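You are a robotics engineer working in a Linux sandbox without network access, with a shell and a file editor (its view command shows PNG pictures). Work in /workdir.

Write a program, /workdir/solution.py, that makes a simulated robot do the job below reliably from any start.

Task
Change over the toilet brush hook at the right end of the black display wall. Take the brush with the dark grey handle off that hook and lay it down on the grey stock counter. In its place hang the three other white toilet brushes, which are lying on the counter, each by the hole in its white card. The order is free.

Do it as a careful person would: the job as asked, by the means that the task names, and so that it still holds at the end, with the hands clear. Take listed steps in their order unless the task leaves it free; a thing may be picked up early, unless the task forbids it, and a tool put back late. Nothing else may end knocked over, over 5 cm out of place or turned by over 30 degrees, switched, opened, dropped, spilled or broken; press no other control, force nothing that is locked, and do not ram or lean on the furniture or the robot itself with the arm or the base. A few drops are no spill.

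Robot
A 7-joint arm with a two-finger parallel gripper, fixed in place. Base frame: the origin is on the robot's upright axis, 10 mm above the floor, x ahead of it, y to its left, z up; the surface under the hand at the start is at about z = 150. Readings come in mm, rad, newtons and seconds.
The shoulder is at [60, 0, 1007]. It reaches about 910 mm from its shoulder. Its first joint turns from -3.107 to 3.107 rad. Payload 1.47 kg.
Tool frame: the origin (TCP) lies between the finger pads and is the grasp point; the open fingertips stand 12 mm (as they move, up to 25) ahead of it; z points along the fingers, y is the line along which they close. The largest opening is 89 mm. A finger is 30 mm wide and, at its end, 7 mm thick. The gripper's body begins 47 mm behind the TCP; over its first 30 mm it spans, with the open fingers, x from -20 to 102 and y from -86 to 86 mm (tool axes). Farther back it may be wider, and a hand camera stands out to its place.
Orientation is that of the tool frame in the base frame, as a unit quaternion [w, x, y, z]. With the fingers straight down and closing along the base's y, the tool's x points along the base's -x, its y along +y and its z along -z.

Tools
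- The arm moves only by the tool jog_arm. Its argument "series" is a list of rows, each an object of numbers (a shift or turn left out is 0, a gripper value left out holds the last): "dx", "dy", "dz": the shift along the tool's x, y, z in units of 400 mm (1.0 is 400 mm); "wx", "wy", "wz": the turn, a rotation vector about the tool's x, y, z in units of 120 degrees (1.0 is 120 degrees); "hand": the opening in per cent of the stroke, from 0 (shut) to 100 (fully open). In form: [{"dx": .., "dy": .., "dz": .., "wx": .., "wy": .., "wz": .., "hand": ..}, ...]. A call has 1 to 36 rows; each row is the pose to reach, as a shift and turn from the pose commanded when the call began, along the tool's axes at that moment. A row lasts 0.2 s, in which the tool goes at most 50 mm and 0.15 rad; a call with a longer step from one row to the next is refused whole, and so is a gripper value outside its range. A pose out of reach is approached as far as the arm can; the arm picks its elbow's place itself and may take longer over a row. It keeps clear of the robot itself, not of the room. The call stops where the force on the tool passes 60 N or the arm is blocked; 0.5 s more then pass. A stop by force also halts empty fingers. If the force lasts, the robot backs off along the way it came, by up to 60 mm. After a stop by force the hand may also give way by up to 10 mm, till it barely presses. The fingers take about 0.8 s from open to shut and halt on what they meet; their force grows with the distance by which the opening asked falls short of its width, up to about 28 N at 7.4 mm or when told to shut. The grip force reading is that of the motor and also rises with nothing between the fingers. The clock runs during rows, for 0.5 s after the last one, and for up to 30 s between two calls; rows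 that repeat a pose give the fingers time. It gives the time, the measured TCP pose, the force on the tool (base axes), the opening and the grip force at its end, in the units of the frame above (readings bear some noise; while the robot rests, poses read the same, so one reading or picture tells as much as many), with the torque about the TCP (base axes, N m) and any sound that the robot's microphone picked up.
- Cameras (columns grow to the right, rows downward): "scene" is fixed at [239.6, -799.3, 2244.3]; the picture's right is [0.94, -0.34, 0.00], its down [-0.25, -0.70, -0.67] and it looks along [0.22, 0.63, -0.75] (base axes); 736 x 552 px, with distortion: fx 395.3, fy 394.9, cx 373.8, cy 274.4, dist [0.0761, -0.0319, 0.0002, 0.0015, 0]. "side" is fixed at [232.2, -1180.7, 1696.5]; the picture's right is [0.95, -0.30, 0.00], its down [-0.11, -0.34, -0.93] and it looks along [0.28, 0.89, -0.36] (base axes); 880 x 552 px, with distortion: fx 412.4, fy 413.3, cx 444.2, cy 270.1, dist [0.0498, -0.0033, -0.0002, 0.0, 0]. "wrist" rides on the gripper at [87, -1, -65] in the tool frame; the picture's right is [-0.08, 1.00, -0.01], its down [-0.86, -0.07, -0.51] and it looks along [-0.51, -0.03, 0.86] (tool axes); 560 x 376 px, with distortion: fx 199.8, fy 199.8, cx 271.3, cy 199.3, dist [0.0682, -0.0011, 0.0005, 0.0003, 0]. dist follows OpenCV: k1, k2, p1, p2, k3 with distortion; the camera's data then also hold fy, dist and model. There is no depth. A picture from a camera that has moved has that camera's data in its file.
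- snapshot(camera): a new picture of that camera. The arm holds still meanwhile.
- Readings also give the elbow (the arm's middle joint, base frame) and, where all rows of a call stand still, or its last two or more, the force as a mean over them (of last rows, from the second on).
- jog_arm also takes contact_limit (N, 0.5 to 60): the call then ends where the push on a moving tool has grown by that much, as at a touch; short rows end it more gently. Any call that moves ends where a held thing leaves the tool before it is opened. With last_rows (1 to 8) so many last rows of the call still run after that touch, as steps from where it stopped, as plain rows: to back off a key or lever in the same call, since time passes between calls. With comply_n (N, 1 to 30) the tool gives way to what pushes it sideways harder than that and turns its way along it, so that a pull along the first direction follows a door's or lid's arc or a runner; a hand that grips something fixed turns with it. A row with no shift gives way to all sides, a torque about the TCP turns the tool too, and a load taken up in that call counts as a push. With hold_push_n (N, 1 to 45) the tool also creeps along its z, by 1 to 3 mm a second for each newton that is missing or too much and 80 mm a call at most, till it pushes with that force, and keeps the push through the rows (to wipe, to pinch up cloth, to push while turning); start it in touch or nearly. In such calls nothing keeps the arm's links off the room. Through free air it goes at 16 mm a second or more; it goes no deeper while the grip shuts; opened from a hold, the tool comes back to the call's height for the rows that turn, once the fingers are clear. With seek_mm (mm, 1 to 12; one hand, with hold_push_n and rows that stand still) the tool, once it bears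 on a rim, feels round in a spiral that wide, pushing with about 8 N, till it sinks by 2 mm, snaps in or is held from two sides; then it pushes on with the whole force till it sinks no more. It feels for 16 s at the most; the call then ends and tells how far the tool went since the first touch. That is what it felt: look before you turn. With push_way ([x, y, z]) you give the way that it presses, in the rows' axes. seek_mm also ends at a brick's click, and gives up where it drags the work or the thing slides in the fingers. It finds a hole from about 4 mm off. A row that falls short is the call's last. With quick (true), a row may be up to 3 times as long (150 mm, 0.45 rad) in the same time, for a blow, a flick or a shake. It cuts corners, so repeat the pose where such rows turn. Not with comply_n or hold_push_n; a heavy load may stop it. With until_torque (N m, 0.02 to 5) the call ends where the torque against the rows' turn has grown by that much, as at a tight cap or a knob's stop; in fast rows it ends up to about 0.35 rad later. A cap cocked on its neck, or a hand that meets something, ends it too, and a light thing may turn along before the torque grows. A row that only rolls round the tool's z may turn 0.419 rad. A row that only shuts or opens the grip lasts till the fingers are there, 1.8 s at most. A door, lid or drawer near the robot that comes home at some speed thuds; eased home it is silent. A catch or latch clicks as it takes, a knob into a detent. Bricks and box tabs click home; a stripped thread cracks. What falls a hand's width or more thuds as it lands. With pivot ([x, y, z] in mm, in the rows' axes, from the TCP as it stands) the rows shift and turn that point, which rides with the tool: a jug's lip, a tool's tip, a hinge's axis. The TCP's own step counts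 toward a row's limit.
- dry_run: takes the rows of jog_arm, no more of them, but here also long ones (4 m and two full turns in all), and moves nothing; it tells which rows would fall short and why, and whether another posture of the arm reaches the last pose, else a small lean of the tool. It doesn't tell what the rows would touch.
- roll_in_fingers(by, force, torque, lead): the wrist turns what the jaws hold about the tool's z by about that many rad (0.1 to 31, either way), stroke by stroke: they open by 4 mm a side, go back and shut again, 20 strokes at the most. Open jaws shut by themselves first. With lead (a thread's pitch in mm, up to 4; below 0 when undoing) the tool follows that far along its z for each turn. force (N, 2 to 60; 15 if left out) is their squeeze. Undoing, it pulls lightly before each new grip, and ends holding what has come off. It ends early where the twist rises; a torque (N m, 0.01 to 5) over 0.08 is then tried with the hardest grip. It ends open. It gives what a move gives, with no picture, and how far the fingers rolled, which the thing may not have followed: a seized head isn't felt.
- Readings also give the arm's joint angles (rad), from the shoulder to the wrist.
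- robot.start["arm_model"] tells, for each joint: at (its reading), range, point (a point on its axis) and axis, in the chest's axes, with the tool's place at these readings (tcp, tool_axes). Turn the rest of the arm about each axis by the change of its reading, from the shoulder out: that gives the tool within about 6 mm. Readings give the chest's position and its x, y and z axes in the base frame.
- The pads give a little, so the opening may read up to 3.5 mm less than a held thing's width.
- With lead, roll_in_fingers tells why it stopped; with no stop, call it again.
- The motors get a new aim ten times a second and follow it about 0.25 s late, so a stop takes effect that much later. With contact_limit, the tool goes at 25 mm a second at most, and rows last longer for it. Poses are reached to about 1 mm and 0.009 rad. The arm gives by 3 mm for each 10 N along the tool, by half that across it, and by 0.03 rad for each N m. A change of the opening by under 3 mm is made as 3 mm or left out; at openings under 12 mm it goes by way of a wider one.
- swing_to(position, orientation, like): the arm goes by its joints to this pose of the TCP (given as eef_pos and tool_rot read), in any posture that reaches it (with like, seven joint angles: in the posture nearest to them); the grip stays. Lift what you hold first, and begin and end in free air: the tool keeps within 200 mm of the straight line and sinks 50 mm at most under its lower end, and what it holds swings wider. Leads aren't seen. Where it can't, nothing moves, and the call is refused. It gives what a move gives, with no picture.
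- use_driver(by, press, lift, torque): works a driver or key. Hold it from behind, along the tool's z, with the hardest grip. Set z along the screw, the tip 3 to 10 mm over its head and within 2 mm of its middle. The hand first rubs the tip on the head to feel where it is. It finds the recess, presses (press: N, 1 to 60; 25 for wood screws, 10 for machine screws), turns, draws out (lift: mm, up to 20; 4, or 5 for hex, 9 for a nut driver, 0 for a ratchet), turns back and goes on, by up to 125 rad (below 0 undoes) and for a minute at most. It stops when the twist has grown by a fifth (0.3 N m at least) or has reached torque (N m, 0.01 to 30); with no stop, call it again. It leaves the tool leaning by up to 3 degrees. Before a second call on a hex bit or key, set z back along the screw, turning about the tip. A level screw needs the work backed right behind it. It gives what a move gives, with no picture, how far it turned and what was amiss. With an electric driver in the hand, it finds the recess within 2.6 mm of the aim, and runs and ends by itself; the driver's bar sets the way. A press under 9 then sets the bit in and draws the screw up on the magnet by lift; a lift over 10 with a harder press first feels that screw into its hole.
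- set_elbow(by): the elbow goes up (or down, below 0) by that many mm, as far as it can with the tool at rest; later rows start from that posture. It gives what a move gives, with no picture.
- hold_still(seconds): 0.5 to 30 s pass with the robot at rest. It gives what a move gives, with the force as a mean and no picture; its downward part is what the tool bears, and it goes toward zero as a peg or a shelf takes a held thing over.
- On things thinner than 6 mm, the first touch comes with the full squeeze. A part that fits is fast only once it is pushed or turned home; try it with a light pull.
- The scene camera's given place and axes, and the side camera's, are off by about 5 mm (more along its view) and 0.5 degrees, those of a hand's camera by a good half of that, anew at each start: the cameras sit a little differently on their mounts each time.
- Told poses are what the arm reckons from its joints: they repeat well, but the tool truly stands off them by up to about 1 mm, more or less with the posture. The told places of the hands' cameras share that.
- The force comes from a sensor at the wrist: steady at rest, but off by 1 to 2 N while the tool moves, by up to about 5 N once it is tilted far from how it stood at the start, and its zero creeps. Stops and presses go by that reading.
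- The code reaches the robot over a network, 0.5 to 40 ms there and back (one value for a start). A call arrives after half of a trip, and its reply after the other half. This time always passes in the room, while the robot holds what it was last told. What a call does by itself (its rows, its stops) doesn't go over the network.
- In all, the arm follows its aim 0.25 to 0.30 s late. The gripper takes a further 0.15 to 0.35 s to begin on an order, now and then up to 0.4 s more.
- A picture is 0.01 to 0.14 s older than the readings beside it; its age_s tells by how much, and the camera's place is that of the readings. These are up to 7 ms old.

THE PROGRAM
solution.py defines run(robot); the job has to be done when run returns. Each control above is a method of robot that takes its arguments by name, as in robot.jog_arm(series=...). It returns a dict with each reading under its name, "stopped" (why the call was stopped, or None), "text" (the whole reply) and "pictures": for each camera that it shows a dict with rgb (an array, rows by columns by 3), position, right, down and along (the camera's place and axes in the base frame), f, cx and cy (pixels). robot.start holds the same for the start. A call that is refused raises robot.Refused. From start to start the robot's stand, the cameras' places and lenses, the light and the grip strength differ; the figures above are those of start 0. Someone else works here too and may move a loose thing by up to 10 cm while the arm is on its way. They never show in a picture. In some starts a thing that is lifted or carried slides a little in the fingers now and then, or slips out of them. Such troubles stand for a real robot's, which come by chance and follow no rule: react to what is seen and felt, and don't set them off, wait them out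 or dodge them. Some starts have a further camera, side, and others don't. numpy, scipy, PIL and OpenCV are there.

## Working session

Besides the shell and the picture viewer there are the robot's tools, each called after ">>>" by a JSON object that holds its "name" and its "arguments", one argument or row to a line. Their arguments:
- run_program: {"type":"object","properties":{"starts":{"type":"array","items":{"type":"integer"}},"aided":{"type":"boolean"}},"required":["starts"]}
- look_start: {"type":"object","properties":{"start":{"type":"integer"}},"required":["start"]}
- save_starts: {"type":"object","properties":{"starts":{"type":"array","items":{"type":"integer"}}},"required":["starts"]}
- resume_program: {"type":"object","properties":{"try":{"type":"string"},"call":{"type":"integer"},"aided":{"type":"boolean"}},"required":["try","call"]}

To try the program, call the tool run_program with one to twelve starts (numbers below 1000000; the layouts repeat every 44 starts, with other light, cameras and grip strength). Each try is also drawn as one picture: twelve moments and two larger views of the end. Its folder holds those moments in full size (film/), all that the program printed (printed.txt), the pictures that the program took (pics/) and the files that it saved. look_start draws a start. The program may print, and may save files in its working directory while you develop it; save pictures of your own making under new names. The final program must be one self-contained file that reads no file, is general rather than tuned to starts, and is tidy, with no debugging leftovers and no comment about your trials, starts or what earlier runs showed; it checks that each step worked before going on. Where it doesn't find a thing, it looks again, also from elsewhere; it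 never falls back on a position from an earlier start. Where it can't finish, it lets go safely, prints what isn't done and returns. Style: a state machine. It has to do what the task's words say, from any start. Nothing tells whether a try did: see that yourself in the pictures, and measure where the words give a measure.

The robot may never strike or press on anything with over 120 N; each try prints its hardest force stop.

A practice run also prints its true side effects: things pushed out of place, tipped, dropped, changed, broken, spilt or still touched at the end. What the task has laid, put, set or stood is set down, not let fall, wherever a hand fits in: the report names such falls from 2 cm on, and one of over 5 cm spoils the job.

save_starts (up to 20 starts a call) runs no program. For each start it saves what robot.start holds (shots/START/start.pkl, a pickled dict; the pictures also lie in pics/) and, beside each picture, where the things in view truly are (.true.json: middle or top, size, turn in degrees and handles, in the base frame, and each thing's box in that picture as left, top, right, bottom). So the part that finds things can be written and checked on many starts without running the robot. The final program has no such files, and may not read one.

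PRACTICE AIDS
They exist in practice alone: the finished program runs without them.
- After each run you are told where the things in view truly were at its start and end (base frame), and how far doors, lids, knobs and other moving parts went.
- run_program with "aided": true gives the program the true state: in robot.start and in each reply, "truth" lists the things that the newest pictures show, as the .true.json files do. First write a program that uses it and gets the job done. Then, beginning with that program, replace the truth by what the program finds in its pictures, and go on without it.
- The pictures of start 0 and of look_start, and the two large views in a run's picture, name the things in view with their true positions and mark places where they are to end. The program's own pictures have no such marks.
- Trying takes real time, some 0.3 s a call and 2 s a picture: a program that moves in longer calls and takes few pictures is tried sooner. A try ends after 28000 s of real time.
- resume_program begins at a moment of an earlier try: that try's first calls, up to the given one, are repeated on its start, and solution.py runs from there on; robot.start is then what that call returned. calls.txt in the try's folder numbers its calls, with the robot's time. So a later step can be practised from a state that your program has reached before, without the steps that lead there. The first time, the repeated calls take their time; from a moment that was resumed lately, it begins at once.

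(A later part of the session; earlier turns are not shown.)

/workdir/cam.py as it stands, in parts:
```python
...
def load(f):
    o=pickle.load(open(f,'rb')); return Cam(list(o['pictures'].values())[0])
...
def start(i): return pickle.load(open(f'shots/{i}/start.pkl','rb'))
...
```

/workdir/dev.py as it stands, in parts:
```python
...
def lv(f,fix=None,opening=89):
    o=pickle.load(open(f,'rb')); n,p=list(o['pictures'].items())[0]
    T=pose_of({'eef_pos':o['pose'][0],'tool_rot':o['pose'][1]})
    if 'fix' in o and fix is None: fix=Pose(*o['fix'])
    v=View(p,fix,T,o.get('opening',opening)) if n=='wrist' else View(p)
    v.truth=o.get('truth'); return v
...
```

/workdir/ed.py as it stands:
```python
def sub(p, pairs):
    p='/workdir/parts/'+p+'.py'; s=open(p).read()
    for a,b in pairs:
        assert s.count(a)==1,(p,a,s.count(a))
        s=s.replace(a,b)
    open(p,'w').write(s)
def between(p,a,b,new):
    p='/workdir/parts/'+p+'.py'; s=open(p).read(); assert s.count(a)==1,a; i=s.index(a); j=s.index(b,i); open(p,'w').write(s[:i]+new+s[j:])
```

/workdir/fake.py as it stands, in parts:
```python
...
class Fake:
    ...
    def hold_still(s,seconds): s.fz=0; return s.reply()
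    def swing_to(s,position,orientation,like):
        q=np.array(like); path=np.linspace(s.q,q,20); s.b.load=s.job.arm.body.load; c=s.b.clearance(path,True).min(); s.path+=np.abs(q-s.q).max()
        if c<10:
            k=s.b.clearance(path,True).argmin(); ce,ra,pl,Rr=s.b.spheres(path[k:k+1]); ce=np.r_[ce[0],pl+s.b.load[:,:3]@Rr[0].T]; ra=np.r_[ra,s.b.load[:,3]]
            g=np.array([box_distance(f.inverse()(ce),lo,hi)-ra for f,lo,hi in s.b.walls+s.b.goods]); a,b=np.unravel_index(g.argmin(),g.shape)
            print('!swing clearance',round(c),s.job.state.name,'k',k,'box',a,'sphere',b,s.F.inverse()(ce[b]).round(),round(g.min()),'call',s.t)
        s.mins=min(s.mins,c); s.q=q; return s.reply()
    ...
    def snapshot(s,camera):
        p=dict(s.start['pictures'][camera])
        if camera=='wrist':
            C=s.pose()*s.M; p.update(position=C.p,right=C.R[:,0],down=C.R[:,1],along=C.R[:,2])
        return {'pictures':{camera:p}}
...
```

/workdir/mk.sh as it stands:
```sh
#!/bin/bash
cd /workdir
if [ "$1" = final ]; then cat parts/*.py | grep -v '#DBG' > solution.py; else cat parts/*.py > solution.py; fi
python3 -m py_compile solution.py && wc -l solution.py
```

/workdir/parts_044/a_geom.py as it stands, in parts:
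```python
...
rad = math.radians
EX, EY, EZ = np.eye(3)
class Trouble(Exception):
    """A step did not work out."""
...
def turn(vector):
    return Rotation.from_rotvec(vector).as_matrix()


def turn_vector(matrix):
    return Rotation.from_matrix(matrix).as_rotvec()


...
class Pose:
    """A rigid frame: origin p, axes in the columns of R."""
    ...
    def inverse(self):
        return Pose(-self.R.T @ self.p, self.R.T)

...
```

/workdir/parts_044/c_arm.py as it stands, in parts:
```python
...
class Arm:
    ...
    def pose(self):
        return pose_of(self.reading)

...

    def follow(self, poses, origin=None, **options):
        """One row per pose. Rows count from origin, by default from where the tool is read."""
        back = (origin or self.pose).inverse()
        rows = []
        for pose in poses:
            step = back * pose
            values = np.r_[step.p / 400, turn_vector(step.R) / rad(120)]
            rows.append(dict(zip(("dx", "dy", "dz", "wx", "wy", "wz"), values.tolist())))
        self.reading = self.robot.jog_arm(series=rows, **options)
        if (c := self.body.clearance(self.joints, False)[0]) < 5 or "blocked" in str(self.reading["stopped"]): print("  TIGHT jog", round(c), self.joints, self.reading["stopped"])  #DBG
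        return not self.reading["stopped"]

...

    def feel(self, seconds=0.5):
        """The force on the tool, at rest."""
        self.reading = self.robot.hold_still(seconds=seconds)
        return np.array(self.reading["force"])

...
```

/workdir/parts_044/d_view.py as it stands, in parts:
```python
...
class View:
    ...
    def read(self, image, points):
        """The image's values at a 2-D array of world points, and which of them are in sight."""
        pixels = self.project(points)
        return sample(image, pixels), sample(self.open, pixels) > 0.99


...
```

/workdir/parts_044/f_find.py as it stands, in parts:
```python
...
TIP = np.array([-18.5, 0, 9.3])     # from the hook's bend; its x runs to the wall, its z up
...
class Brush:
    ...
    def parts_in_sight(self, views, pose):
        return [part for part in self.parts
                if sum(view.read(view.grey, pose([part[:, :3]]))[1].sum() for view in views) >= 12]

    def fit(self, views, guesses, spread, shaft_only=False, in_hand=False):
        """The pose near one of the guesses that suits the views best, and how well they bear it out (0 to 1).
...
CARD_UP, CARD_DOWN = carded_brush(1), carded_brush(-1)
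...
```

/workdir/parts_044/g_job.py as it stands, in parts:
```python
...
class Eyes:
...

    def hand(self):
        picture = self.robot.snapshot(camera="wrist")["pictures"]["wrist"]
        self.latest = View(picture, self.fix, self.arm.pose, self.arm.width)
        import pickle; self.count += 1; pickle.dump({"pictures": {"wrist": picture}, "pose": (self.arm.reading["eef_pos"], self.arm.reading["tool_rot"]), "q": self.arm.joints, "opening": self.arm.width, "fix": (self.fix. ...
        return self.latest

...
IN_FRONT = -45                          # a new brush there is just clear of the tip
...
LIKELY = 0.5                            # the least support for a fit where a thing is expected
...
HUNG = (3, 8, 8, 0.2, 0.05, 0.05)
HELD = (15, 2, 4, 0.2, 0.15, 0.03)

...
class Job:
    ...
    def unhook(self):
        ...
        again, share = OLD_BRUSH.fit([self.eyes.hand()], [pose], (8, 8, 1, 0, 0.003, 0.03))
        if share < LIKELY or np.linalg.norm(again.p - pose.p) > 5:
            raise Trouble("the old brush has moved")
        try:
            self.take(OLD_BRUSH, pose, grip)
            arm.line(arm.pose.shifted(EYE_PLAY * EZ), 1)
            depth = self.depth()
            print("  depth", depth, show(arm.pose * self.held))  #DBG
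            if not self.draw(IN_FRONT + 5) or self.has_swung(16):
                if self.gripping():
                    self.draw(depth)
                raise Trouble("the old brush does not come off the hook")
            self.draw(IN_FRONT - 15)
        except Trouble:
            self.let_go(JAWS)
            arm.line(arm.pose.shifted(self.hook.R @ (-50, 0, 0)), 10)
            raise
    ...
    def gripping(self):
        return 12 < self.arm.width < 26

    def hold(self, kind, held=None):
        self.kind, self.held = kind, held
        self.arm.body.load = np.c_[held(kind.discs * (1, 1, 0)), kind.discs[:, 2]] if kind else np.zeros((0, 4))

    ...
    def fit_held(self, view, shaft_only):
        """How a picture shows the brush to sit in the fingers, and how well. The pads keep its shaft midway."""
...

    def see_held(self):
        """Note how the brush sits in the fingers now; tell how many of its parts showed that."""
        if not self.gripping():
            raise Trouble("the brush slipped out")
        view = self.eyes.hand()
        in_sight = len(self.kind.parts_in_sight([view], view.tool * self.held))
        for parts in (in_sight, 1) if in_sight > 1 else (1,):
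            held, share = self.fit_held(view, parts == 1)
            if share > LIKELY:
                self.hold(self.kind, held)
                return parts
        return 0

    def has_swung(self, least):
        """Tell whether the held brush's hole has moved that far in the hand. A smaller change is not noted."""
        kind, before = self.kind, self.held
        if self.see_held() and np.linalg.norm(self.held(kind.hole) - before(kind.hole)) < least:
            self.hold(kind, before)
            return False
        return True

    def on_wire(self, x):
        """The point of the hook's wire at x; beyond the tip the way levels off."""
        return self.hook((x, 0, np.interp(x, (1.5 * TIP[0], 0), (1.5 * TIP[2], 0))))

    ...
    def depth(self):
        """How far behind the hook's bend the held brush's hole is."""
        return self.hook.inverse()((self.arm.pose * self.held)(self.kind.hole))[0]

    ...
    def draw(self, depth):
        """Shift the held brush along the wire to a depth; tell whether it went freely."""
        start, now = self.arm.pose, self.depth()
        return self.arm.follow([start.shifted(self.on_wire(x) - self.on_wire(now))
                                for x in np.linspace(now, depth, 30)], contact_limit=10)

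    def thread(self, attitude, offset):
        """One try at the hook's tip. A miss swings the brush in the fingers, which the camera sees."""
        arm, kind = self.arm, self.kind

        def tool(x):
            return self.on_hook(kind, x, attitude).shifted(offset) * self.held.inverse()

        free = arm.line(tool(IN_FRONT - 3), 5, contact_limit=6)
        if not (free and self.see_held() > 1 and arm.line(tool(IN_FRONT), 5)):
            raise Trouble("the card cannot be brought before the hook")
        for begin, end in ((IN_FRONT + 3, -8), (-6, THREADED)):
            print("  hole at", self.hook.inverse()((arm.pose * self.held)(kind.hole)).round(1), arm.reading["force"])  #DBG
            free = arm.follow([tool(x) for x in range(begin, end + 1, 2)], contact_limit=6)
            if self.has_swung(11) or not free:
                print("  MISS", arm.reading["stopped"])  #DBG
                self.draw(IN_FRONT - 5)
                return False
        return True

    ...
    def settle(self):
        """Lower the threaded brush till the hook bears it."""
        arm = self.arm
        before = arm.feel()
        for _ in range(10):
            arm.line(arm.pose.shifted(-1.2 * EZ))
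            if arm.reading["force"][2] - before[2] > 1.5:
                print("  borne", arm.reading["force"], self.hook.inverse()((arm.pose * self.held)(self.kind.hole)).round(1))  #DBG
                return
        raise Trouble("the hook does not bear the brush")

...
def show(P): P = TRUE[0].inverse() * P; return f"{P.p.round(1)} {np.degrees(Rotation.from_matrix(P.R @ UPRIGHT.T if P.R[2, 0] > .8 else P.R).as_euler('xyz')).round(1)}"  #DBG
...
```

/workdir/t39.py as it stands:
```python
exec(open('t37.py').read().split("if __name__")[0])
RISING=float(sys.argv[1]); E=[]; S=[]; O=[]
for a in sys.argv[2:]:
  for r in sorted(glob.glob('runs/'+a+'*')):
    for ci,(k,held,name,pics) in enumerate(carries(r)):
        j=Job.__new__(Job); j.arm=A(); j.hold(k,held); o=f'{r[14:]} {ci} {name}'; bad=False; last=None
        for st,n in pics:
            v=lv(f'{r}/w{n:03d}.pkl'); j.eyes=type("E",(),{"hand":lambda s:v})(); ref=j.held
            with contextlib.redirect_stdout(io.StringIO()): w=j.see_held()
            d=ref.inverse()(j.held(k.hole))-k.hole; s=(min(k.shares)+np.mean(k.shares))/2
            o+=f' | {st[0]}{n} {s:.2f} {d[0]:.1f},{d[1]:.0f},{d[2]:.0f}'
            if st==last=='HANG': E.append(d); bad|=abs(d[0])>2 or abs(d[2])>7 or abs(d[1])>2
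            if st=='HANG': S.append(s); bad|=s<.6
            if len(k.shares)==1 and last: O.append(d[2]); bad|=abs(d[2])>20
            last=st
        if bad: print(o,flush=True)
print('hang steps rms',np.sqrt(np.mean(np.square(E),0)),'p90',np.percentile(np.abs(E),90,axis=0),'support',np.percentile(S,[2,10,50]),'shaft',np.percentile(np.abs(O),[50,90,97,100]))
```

```bash
cd /workdir && cat dev.py; sed -n 1,44p parts/d_view.py; cat > t41.py <<'E'
exec(open('dev.py').read())
r='runs/044_start283'
g=Pose((309.3,-636.2,920.5),turn(rad(-40.4)*EZ))
for n in (1,2,3,4,25,26,27,28,29,30,31,32,33,34,35,36,37,38,39):
    d=pickle.load(open(f'{r}/w{n:03d}.pkl','rb')); v=lv(f'{r}/w{n:03d}.pkl')
    p,s=CARD_UP.fit([v],[g],(15,15,15,.1,.05,.1))
    print(n,show(p),round(s,2),d['pictures']['wrist'].get('age_s'),v.tool.inverse()(v.told.p).round(1),np.degrees(turn_vector(v.tool.R.T@v.told.R)).round(2),d['q'].round(2))
E
python3 t41.py
```

```text
import glob,pickle,time,sys,os
for f in sorted(glob.glob('/workdir/parts/*.py')): exec(compile(open(f).read(),f,'exec'))
from cam import truth,start,grid
np.set_printoptions(precision=2,suppress=True,linewidth=200)
def lv(f,fix=None,opening=89):
    o=pickle.load(open(f,'rb')); n,p=list(o['pictures'].items())[0]
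    T=pose_of({'eef_pos':o['pose'][0],'tool_rot':o['pose'][1]})
    if 'fix' in o and fix is None: fix=Pose(*o['fix'])
    v=View(p,fix,T,o.get('opening',opening)) if n=='wrist' else View(p)
    v.truth=o.get('truth'); return v
def orth(v,P,xr,yr,res,st=10,g=1):
    xs=np.arange(xr[0],xr[1],res); ys=np.arange(yr[1],yr[0],-res)
    uv=v.project(P(xs[None,:,None]*EX+ys[:,None,None]*EY)).astype(np.float32)
    return grid(cv2.remap(v.rgb,uv[...,0],uv[...,1],cv2.INTER_CUBIC)[:,:,::-1].clip(0,255).copy(),xr,yr,res,st,g)


# ---------------------------------------------------------------- pictures

class View:
    """One picture with its camera. fix corrects the told pose, in the camera's own axes."""

    def __init__(self, picture, fix=None, tool=None, opening=0.0):
        self.rgb = np.asarray(picture["rgb"]).astype(np.float32)
        self.grey = self.rgb.mean(axis=2)
        self.pale = self.rgb.min(axis=2)
        axes = np.array([picture["right"], picture["down"], picture["along"]], float).T
        self.told = Pose(picture["position"], turn(turn_vector(axes)))
        self.pose = self.told * (fix or Pose())
        self.focal = np.array([picture["f"], picture.get("fy", picture["f"])], float)
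        self.centre = np.array([picture["cx"], picture["cy"]], float)
        self.dist = np.array(picture.get("dist", np.zeros(5)), float)
        self.tool = tool
        self.open = np.pad(np.ones(np.array(self.grey.shape) - 4, np.float32), 2)
        if tool is not None:
            self._mask_gripper(opening / 2)

    def _mask_gripper(self, half):
        tip = fingertip_reach(2 * half) + 4
        parts = [[(x, y, z) for x in (-20, 31) for y in (-62, 62) for z in (-60, -45)]]
        for side in (-1, 1):
            pad = [(x, side * y, tip - 40) for x in (-19, 19) for y in (half - 3, half + 22)]
            parts.append(pad + [(x, side * y, tip) for x in (-19, 19) for y in (half - 3, half + 13)])
            parts.append(pad + [(x, side * y, -48) for x in (-22, 22) for y in (12, half + 55)])
        for corners in parts:
            outline = self.project(self.tool(corners)).clip(-3000, 3000).astype(np.int32)
            cv2.fillConvexPoly(self.open, cv2.convexHull(outline), 0)

    def project(self, points):
        local = (points - self.pose.p) @ self.pose.R
        depth = np.maximum(local[..., 2], 0.45 * np.hypot(local[..., 0], local[..., 1]) + 1e-6)
        x, y = local[..., 0] / depth, local[..., 1] / depth
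        k1, k2, p1, p2, k3 = self.dist
        r2 = x * x + y * y
        radial = 1 + r2 * (k1 + r2 * (k2 + r2 * k3))
        bent = np.stack([x * radial + 2 * p1 * x * y + p2 * (r2 + 2 * x * x),
                         y * radial + p1 * (r2 + 2 * y * y) + 2 * p2 * x * y], axis=-1)
        return bent * self.focal + self.centre

1 [ 313.7 -631.8  917.8] [ -1.    0.6 -40.2] 0.96 0.124 [ 93.    5.6 -69.4] [-27.58 -29.16  92.86] [-1.26 -0.13 -0.04  1.68 -0.37  1.35  1.01]
2 [ 310.6 -631.9  916.2] [ -1.2  -0.1 -40.7] 0.96 0.112 [ 93.    5.3 -68.8] [-27.71 -29.11  92.9 ] [-1.28  0.17 -0.1   1.47 -0.47  1.03  0.86]
3 [ 311.2 -632.6  916.7] [ -1.1   0.6 -40.3] 0.96 0.137 [ 93.8   5.7 -68.8] [-27.74 -29.2   92.9 ] [-1.04  0.09  0.01  1.56 -0.52  1.13  1.03]
4 [ 307.9 -633.9  914.2] [ -1.6  -0.2 -40.7] 0.96 0.118 [ 93.4   5.9 -69.5] [-27.78 -29.15  92.86] [-1.62 -0.06 -0.05  1.88  0.68  1.   -1.25]
25 [ 311.  -636.5  918.6] [ -1.    0.1 -40.5] 0.96 0.135 [ 93.4   5.7 -69.2] [-27.72 -29.15  92.91] [-1.25 -0.13 -0.04  1.66 -0.37  1.36  1.01]
26 [ 309.6 -636.3  917. ] [ -1.2  -0.4 -40.8] 0.96 0.122 [ 93.1   5.3 -69.2] [-27.66 -28.97  92.88] [-1.28  0.17 -0.11  1.47 -0.47  1.03  0.86]
27 [ 311.3 -635.2  919.6] [ -1.2   0.3 -40.2] 0.96 0.123 [ 93.1   5.3 -69.3] [-27.8  -29.23  92.82] [-1.04  0.09  0.01  1.55 -0.52  1.14  1.03]
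28 [ 310.8 -634.4  918.6] [ -0.   -0.8 -40.4] 0.98 0.142 [ 93.5   5.8 -69.2] [-27.78 -29.19  92.87] [-1.28  0.38 -0.02  1.31  0.01  1.48 -0.6 ]
29 [ 310.2 -635.1  922.8] [  0.   -0.2 -40.4] 0.93 0.133 [ 93.3   5.6 -69.5] [-27.78 -29.14  92.94] [-1.27  0.38 -0.03  1.53  0.02  1.24 -0.6 ]
30 [ 310.6 -635.7  918.6] [ -1.4   0.3 -40.4] 0.96 0.116 [ 93.4   5.1 -69.1] [-27.69 -29.14  92.85] [-1.23 -0.17 -0.05  1.69 -0.38  1.38  1.03]
31 [ 309.1 -635.1  917.6] [ -1.5  -0.2 -40.6] 0.95 0.113 [ 92.6   5.3 -68.7] [-27.64 -29.15  92.81] [-1.26  0.16 -0.14  1.46 -0.46  1.04  0.84]
32 [ 311.2 -635.3  919. ] [ -1.    0.1 -40.2] 0.96 0.111 [ 93.2   5.3 -69.4] [-27.68 -29.15  92.82] [-1.01  0.13 -0.02  1.5  -0.51  1.15  1.02]
33 [ 309.7 -634.3  918.7] [ -1.4  -1.  -40.5] 0.95 0.133 [ 93.5   5.4 -69. ] [-27.83 -29.2   92.85] [-1.27  0.4  -0.02  1.28 -0.    1.47 -0.58]
34 [ 310.1 -635.3  923.3] [  0.   -0.2 -40.4] 0.88 0.124 [ 93.5   5.6 -69.3] [-27.85 -29.13  92.82] [-1.26  0.38 -0.03  1.53  0.    1.23 -0.59]
35 [ 311.8 -635.6  918.4] [ -1.1   0.2 -40.4] 0.96 0.136 [ 93.1   5.5 -69.2] [-27.73 -29.2   92.88] [-1.22 -0.12 -0.08  1.72 -0.38  1.31  1.03]
36 [ 309.1 -636.   918.1] [ -1.6  -0.8 -40.9] 0.96 0.131 [ 93.2   5.7 -69.1] [-27.71 -29.15  92.95] [-1.23  0.21 -0.13  1.37 -0.46  1.1   0.86]
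37 [ 309.8 -636.2  918.8] [ -1.1   0.2 -40.4] 0.96 0.122 [ 93.5   5.5 -69.3] [-27.74 -29.13  92.91] [-0.99  0.19 -0.02  1.36 -0.5   1.23  0.99]
38 [ 310.5 -634.8  917.9] [  0.   -0.9 -40.5] 0.98 0.128 [ 93.4   5.5 -69.1] [-27.74 -29.17  92.85] [-1.27  0.35 -0.02  1.33 -0.01  1.45 -0.59]
39 [ 310.1 -635.3  922.4] [  0.   -0.5 -40.5] 0.92 0.129 [ 92.8   5.6 -69.5] [-27.72 -29.07  92.91] [-1.26  0.36 -0.03  1.55 -0.01  1.24 -0.58]
```

```bash
cd /workdir && python3 - <<'E'
import glob,pickle,numpy as np
for r in sorted(glob.glob('runs/04[34]*')):
    a=[pickle.load(open(f'{r}/w{n:03d}.pkl','rb'))['pictures']['wrist']['age_s'] for n in range(1,6)]
    l=[x for x in open(r+'/log.txt') if x.startswith('calib')][0].split()
    print(r[5:],round(np.mean(a),3),l[l.index('h')+1],l[-1])
E
head -12 runs/044_start283/calls.txt
cat > solution.py <<'E'
import cv2, numpy as np
def run(robot):
    ps=[]
    r=robot.start
    p0=np.array(r["eef_pos"])
    for d in ((0,0,0),(60,60,0),(0,0,0),(-100,30,60),(0,0,0)):
        r=robot.swing_to(position=(p0+d).tolist(),orientation=robot.start["tool_rot"],like=robot.start["joint angles"])
        ps=[robot.snapshot(camera="wrist")["pictures"]["wrist"]]
        for k in range(2):
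            h=robot.hold_still(seconds=0.5)
            ps.append(robot.snapshot(camera="wrist")["pictures"]["wrist"])
        g=[np.float32(p["rgb"]).mean(2)[20:200,150:450] for p in ps]
        print([p["age_s"] for p in ps],[np.round(cv2.phaseCorrelate(g[i],g[2])[0],2).tolist() for i in (0,1)],[(np.array(p["position"])-ps[2]["position"]).round(2).tolist() for p in ps[:2]],[(np.array(p["along"])-ps[2]["along"]).round(4).tolist() for p in ps[:2]])
E
```

```text
043_start214 0.039 903.59 1.3
043_start224 0.103 915.86 1.7
043_start225 0.115 897.51 3.9
043_start226 0.03 909.69 1.1
043_start230 0.102 918.26 1.8
043_start237 0.023 904.56 1.3
043_start239 0.039 913.01 1.2
043_start252 0.042 902.39 1.5
043_start256 0.044 912.56 1.6
043_start257 0.034 913.82 1.5
043_start258 0.028 903.26 1.1
043_start6 0.034 910.73 0.6
044_start214 0.03 903.89 0.7
044_start225 0.106 899.61 1.9
044_start239 0.037 911.55 1.5
044_start256 0.033 912.89 1.5
044_start261 0.032 901.24 0.9
044_start263 0.037 905.19 1.3
044_start266 0.11 917.69 3.0
044_start271 0.029 913.43 0.7
044_start274 0.034 918.41 1.2
044_start277 0.042 915.49 0.8
044_start283 0.121 909.18 2.1
044_start287 0.026 901.29 1.2
1 0.1 s snapshot
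2 6.0 s jog_arm
3 7.9 s swing_to
4 9.1 s swing_to
5 10.4 s swing_to
6 11.7 s swing_to
7 13.1 s swing_to
8 14.3 s swing_to
9 15.7 s swing_to
10 17.0 s swing_to
11 17.0 s snapshot
12 18.2 s swing_to
```

>>> {"name": "resume_program", "arguments": {
  "try": "044_start283",
  "call": 9
}}

```text
start 283: the program ran to its end; ended at 34 s after 30 calls; force stops 0; side effects: none; picture: runs/047_start283/film.png
truly, at the start (base frame, mm): rim brush middle [559.0, -135.0, 1459.0], turned -130.0 degrees; orange-handled curved toilet brush middle [101.0, -673.0, 926.0], turned 50.0 degrees; brush hook top [653.0, -193.0, 1662.0], turned -130.0 degrees; orange-handled curved toilet brush middle [261.0, -586.0, 925.0], turned 50.0 degrees; brown-handled curved toilet brush middle [114.0, -564.0, 924.0], turned -130.0 degrees
truly, at the end (base frame, mm): rim brush middle [559.0, -135.0, 1459.0], turned -130.0 degrees; orange-handled curved toilet brush middle [101.0, -673.0, 926.0], turned 50.0 degrees; brush hook top [653.0, -193.0, 1662.0], turned -130.0 degrees; orange-handled curved toilet brush middle [261.0, -586.0, 925.0], turned 50.0 degrees; brown-handled curved toilet brush middle [114.0, -564.0, 924.0], turned -130.0 degrees
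[0.134, 0.118, 0.136] [[-0.0, -0.01], [0.03, 0.0]] [[0.0, 0.0, 0.0], [0.0, 0.0, 0.0]] [[0.0, -0.0001, -0.0001], [0.0, 0.0, 0.0]]
[0.13, 0.114, 0.122] [[-0.18, -0.01], [0.01, -0.02]] [[0.1, -0.1, -0.2], [0.0, 0.1, 0.0]] [[-0.0002, 0.0005, 0.0001], [0.0001, -0.0001, -0.0001]]
[0.116, 0.124, 0.121] [[0.06, -0.14], [0.0, -0.01]] [[0.1, 0.0, 0.0], [0.0, 0.0, 0.0]] [[-0.0002, -0.0001, 0.0], [0.0, 0.0, 0.0]]
[0.122, 0.13, 0.137] [[0.17, 0.17], [0.01, 0.0]] [[0.2, -0.2, -0.3], [0.0, 0.0, 0.1]] [[-0.0005, 0.0007, 0.0002], [0.0, -0.0001, 0.0]]
[0.138, 0.112, 0.13] [[-0.17, 0.03], [0.0, 0.01]] [[0.0, 0.0, -0.2], [0.0, 0.0, 0.0]] [[-0.0001, 0.0003, 0.0001], [0.0, 0.0, 0.0]]
```

```bash
cd /workdir && python3 - <<'E'
from ed import *
sub('g_job',[
('''    def hand(self):
        picture =''','''    def hand(self):
        """A picture is a little older than its readings, so the arm comes to rest first."""
        self.arm.rest()
        picture ='''),
('return 12 < self.arm.width < 26','return 7 < self.arm.width < 26'),
('HELD = (15, 2, 4, 0.2, 0.15, 0.03)','HELD = (15, 2, 4, 0.04, 0.15, 0.03)'),
('before = arm.feel()','before = arm.rest()'),
('''            if not self.draw(IN_FRONT + 5) or self.has_swung(16):''',
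 '''            if not (self.draw(IN_FRONT + 5) and self.see_held(16) and self.depth() < TIP[0] - 9):'''),
('''            if self.has_swung(11) or not free:''','''            if not (self.see_held(11) and free and self.depth() > TIP[0] + 8):'''),
])
between('g_job','    def see_held(self):','    def on_wire(self, x):','''    def see_held(self, least=0):
        """Note how the brush sits in the fingers, if its hole has moved that far; tell how many parts showed it."""
        view = self.eyes.hand()
        if not self.gripping():
            raise Trouble("the brush slipped out")
        kind = self.kind
        in_sight = len(kind.parts_in_sight([view], view.tool * self.held))
        for parts in (in_sight, 1) if in_sight > 1 else (1,):
            held, share = self.fit_held(view, parts == 1)
            if share > LIKELY:
                if np.linalg.norm(held(kind.hole) - self.held(kind.hole)) >= least:
                    self.hold(kind, held)
                return parts
        return 0

''')
sub('c_arm',[
('''    def feel(self, seconds=0.5):
        """The force on the tool, at rest."""
        self.reading = self.robot.hold_still(seconds=seconds)''','''    def rest(self):
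        """Let the arm come to rest, and give the force on the tool."""
        self.reading = self.robot.hold_still(seconds=0.5)'''),
('''    def follow(self, poses, origin=None, **options):
        """One row per pose. Rows count from origin, by default from where the tool is read."""
        back = (origin or self.pose).inverse()''','''    def follow(self, poses, **options):
        """Go through the poses, one to a row; tell whether nothing stopped the arm."""
        back = self.pose.inverse()'''),
])
E
grep -n "feel\|origin\|has_swung" parts/*.py; grep -n "def see_held" -A 20 parts/g_job.py; cat ed.py; cat fk.sh; ./mk.sh; timeout 500 python3 t39.py 0 044_start214 043_start214 044_start283
```

```text
parts/a_geom.py:35:    """A rigid frame: origin p, axes in the columns of R."""
parts/g_job.py:598:        """Turn the threaded brush upright, feel for the wire, and slide the brush clear of it to its place."""
540:    def see_held(self, least=0):
541-        """Note how the brush sits in the fingers, if its hole has moved that far; tell how many parts showed it."""
542-        view = self.eyes.hand()
543-        if not self.gripping():
544-            raise Trouble("the brush slipped out")
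545-        kind = self.kind
546-        in_sight = len(kind.parts_in_sight([view], view.tool * self.held))
547-        for parts in (in_sight, 1) if in_sight > 1 else (1,):
548-            held, share = self.fit_held(view, parts == 1)
549-            if share > LIKELY:
550-                if np.linalg.norm(held(kind.hole) - self.held(kind.hole)) >= least:
551-                    self.hold(kind, held)
552-                return parts
553-        return 0
554-
555-    def on_wire(self, x):
556-        """The point of the hook's wire at x; beyond the tip the way levels off."""
557-        return self.hook((x, 0, np.interp(x, (1.5 * TIP[0], 0), (1.5 * TIP[2], 0))))
558-
559-    def on_hook(self, kind, x, attitude=(0, 0, 0)):
560-        """The pose of a brush with its hole round the wire at x."""
def sub(p, pairs):
    p='/workdir/parts/'+p+'.py'; s=open(p).read()
    for a,b in pairs:
        assert s.count(a)==1,(p,a,s.count(a))
        s=s.replace(a,b)
    open(p,'w').write(s)
def between(p,a,b,new):
    p='/workdir/parts/'+p+'.py'; s=open(p).read(); assert s.count(a)==1,a; i=s.index(a); j=s.index(b,i); open(p,'w').write(s[:i]+new+s[j:])
#!/bin/bash
cd /workdir; export OMP_NUM_THREADS=1
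a=(); b=(); i=0; for x in "$@"; do if (( i++ % 2 )); then b+=($x); else a+=($x); fi; done
(timeout 560 python3 fake.py "${a[@]}" > /tmp/f1 2>&1 &  timeout 560 python3 fake.py "${b[@]}" > /tmp/f2 2>&1; wait); cat /tmp/f1 /tmp/f2
1485 solution.py
214 1 T0/48/12 | P30 0.91 0.8,-1,-5 | H31 0.95 -12.2,6,76 | H32 0.95 -0.1,0,3 | H33 0.95 -0.0,-0,0 | H34 0.95 -0.1,0,3 | H35 0.95 -0.0,-2,0 | H36 0.96 -0.9,-5,18 | H37 0.95 -1.1,6,-25 | H38 0.95 0.0,-0,-1 | H39 0.96 -1.5,-1,24 | H40 0.96 0.0,0,-2 | H41 0.96 -0.0,-0,0 | H42 0.96 -0.7,1,16
214 5 T0/48/12 | P78 0.91 1.6,-1,-5 | H79 0.95 -10.7,6,71 | H80 0.79 -0.2,-0,8 | L84 0.88 -27.2,9,116 | L85 0.87 1.8,1,9
214 6 T0/48/12 | P94 0.75 1.0,-1,-8 | H95 0.53 -3.9,4,42 | H96 0.77 -0.6,-0,3 | H97 0.69 -0.1,0,0 | H98 0.82 0.5,-0,-1
214 5 T0/48/14 | P69 0.92 2.6,-0,-7 | H70 0.95 -12.5,5,76 | H71 0.67 -0.1,-0,3 | L75 0.92 -5.6,2,42 | L76 0.90 -7.3,4,56
hang steps rms [0.43 1.36 7.11] p90 [ 0.67  1.18 11.  ] support [0.61 0.75 0.9 ] shaft [  2.91  58.99  76.1  116.3 ]
```

```bash
cd /workdir && sed -i 's/^RISING=float(sys.argv\[1\]);/HELD=(15,2,4,float(sys.argv[1]) or HELD[3],.15,.03);/' t39.py && export OMP_NUM_THREADS=1; (timeout 560 python3 t39.py 0.08 044 043_start214 043_start230 > /tmp/a1 &  timeout 560 python3 t39.py 0.2 044 043_start214 043_start230 > /tmp/a2; wait); cut -c1-330 /tmp/a1; echo; cut -c1-330 /tmp/a2
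```

```text
214 1 T0/48/12 | P30 0.91 0.8,-1,-5 | H31 0.95 -12.2,6,76 | H32 0.95 -0.1,0,3 | H33 0.95 -0.0,-0,0 | H34 0.95 -0.1,0,3 | H35 0.95 -0.0,-2,0 | H36 0.96 -0.9,-5,18 | H37 0.95 -1.1,6,-25 | H38 0.95 0.0,-0,-1 | H39 0.96 -1.5,-1,24 | H40 0.96 0.0,0,-2 | H41 0.96 -0.0,-0,0 | H42 0.96 -0.7,1,16
214 5 T0/48/12 | P78 0.91 1.6,-1,-5 | H79 0.95 -10.7,6,71 | H80 0.79 -0.2,-0,8 | L84 0.88 -27.2,9,116 | L85 0.87 1.8,1,9
214 6 T0/48/12 | P94 0.91 0.7,-1,-7 | H95 0.53 -3.5,5,41 | H96 0.77 -0.5,-0,3 | H97 0.69 -0.2,0,1 | H98 0.82 0.5,-0,-1
239 4 F-15/-15/6 | P60 0.93 -0.0,-2,6 | L61 0.88 0.0,-0,2 | L62 0.84 -1.7,1,-27
239 5 F0/44/-2 | P68 0.92 0.1,-0,-3 | H69 0.93 -6.2,1,-0 | H70 0.91 -6.5,-1,1 | H71 0.93 -0.3,0,-0 | H72 0.89 0.2,0,-0
263 0 old | U15 0.96 -0.0,0,-2 | L19 0.77 -1.3,-2,-25 | L20 0.97 -1.1,0,20
266 0 old | U15 0.96 -0.0,-1,0 | L19 0.78 -0.9,-3,-20 | L20 0.91 -0.6,2,14
266 3 T0/44/4 | P49 0.90 0.7,0,2 | H50 0.90 -8.1,-2,8 | H51 0.90 -6.7,2,9 | H52 0.90 -0.5,-1,-0 | H53 0.90 0.2,0,0
271 0 old | U15 0.96 -0.1,-2,6 | L19 0.79 -1.6,-0,-30 | L20 0.94 -1.1,1,21
274 3 T0/44/4 | P49 0.91 0.0,-2,3 | H50 0.95 -0.0,-0,6 | H51 0.90 -1.5,-2,-14 | H52 0.90 0.3,0,2 | H53 0.89 0.0,-0,1
277 0 old | U15 0.96 -0.0,-0,1 | L19 0.76 -1.5,-1,-26 | L20 0.88 -1.2,1,22
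287 0 old | U15 0.96 -0.0,-0,0 | L19 0.79 -2.0,-2,-31 | L20 0.89 -1.4,2,23
214 5 T0/48/14 | P69 0.92 2.6,-0,-7 | H70 0.95 -12.5,5,76 | H71 0.67 -0.1,-0,3 | L75 0.92 -5.6,2,42 | L76 0.90 -7.3,4,56
230 1 T0/40/0 | P31 0.91 1.1,-1,1 | H32 0.89 -9.3,-0,18 | H33 0.90 -3.4,0,0 | H34 0.90 0.2,0,1 | H35 0.90 -0.1,0,0
hang steps rms [0.94 0.82 4.04] p90 [0.61 0.77 2.47] support [0.68 0.76 0.9 ] shaft [  3.49  24.85  68.2  116.28]

214 1 T0/48/12 | P30 0.91 0.8,-1,-5 | H31 0.66 2.6,-1,45 | H32 0.76 -2.0,10,3 | H33 0.79 -2.6,11,16 | H34 0.88 -14.2,-1,-3 | H35 0.89 4.2,2,4 | H36 0.77 -3.4,-5,23 | H37 0.95 -0.7,5,-20 | H38 0.94 -4.1,-0,-9 | H39 0.90 -1.4,-0,20 | H40 0.90 -0.0,0,-1 | H41 0.90 0.2,-0,1 | H42 0.89 -0.5,2,13
214 5 T0/48/12 | P78 0.91 1.6,-1,-5 | H79 0.95 -10.7,6,71 | H80 0.79 -0.2,-0,8 | L84 0.88 -27.2,9,116 | L85 0.87 1.8,1,9
214 6 T0/48/12 | P94 0.91 0.7,-1,-7 | H95 0.53 -3.4,5,41 | H96 0.80 -0.6,-0,3 | H97 0.69 -0.2,0,1 | H98 0.82 0.5,-0,-1
239 4 F-15/-15/6 | P60 0.93 -0.0,-2,6 | L61 0.88 0.0,-0,2 | L62 0.84 -1.7,1,-27
239 5 F0/44/-2 | P68 0.92 0.1,-0,-3 | H69 0.93 -6.2,1,-0 | H70 0.91 -6.5,-1,1 | H71 0.93 -0.3,0,-0 | H72 0.89 0.2,0,-0
263 0 old | U15 0.96 -0.0,0,-2 | L19 0.77 -1.3,-2,-25 | L20 0.97 -1.1,0,20
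266 0 old | U15 0.96 -0.0,-1,0 | L19 0.78 -0.9,-3,-20 | L20 0.91 -0.6,2,14
266 3 T0/44/4 | P49 0.90 0.7,0,2 | H50 0.90 -8.1,-2,8 | H51 0.90 -6.7,2,9 | H52 0.90 -0.5,-1,-0 | H53 0.90 0.2,0,0
271 0 old | U15 0.96 -0.1,-2,6 | L19 0.79 -1.6,-0,-30 | L20 0.94 -1.1,1,21
274 3 T0/44/4 | P49 0.91 0.0,-2,3 | H50 0.95 -0.0,-0,6 | H51 0.90 -1.5,-2,-14 | H52 0.90 0.3,0,2 | H53 0.89 0.0,-0,1
277 0 old | U15 0.96 -0.0,-0,1 | L19 0.76 -1.5,-1,-26 | L20 0.88 -1.2,1,22
287 0 old | U15 0.96 -0.0,-0,0 | L19 0.79 -2.0,-2,-31 | L20 0.89 -1.4,2,23
214 5 T0/48/14 | P69 0.92 2.6,-0,-7 | H70 0.65 -10.5,4,69 | H71 0.73 -0.0,-4,-0 | L75 0.62 25.6,-34,-22 | L76 0.66 -0.9,-38,-14
230 1 T0/40/0 | P31 0.91 1.1,-1,1 | H32 0.89 -9.3,-0,18 | H33 0.90 -3.4,0,0 | H34 0.90 0.2,0,1 | H35 0.90 -0.1,0,0
hang steps rms [1.67 1.57 4.17] p90 [0.84 0.98 2.85] support [0.67 0.76 0.9 ] shaft [  3.48  20.55  30.13 116.26]
```

```bash
cd /workdir && python3 - <<'E'
from ed import *
sub('g_job',[('HELD = (15, 2, 4, 0.04, 0.15, 0.03)','HELD = (15, 2, 4, 0.08, 0.15, 0.03)')])
E
./mk.sh; ./fk.sh 0 19 | tail -12 | cut -c1-250; rm -rf parts_048; cp -r parts parts_048
```

```text
1485 solution.py
#0 hung 3 swing 14 jog 14 strain 4.2 calls 392 pics 79 path 71 vias 14 cpu 22 0/44/-2 0/0/6 0/44/-2 -10/-10/6 0/40/-2 []
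#19 hung 3 swing 14 jog 14 strain 3.3 calls 395 pics 79 path 71 vias 15 cpu 22 0/40/-2 0/0/6 0/40/-2 -15/-15/6 0/40/-2 []
     VIA 2 lack 0 off 0.74 [ 8. 52.] [-1.44 -0.07  0.    2.1   0.88  0.67 -1.33] [ 0.3  -0.85  0.    2.48 -2.06  1.4   1.72]
```

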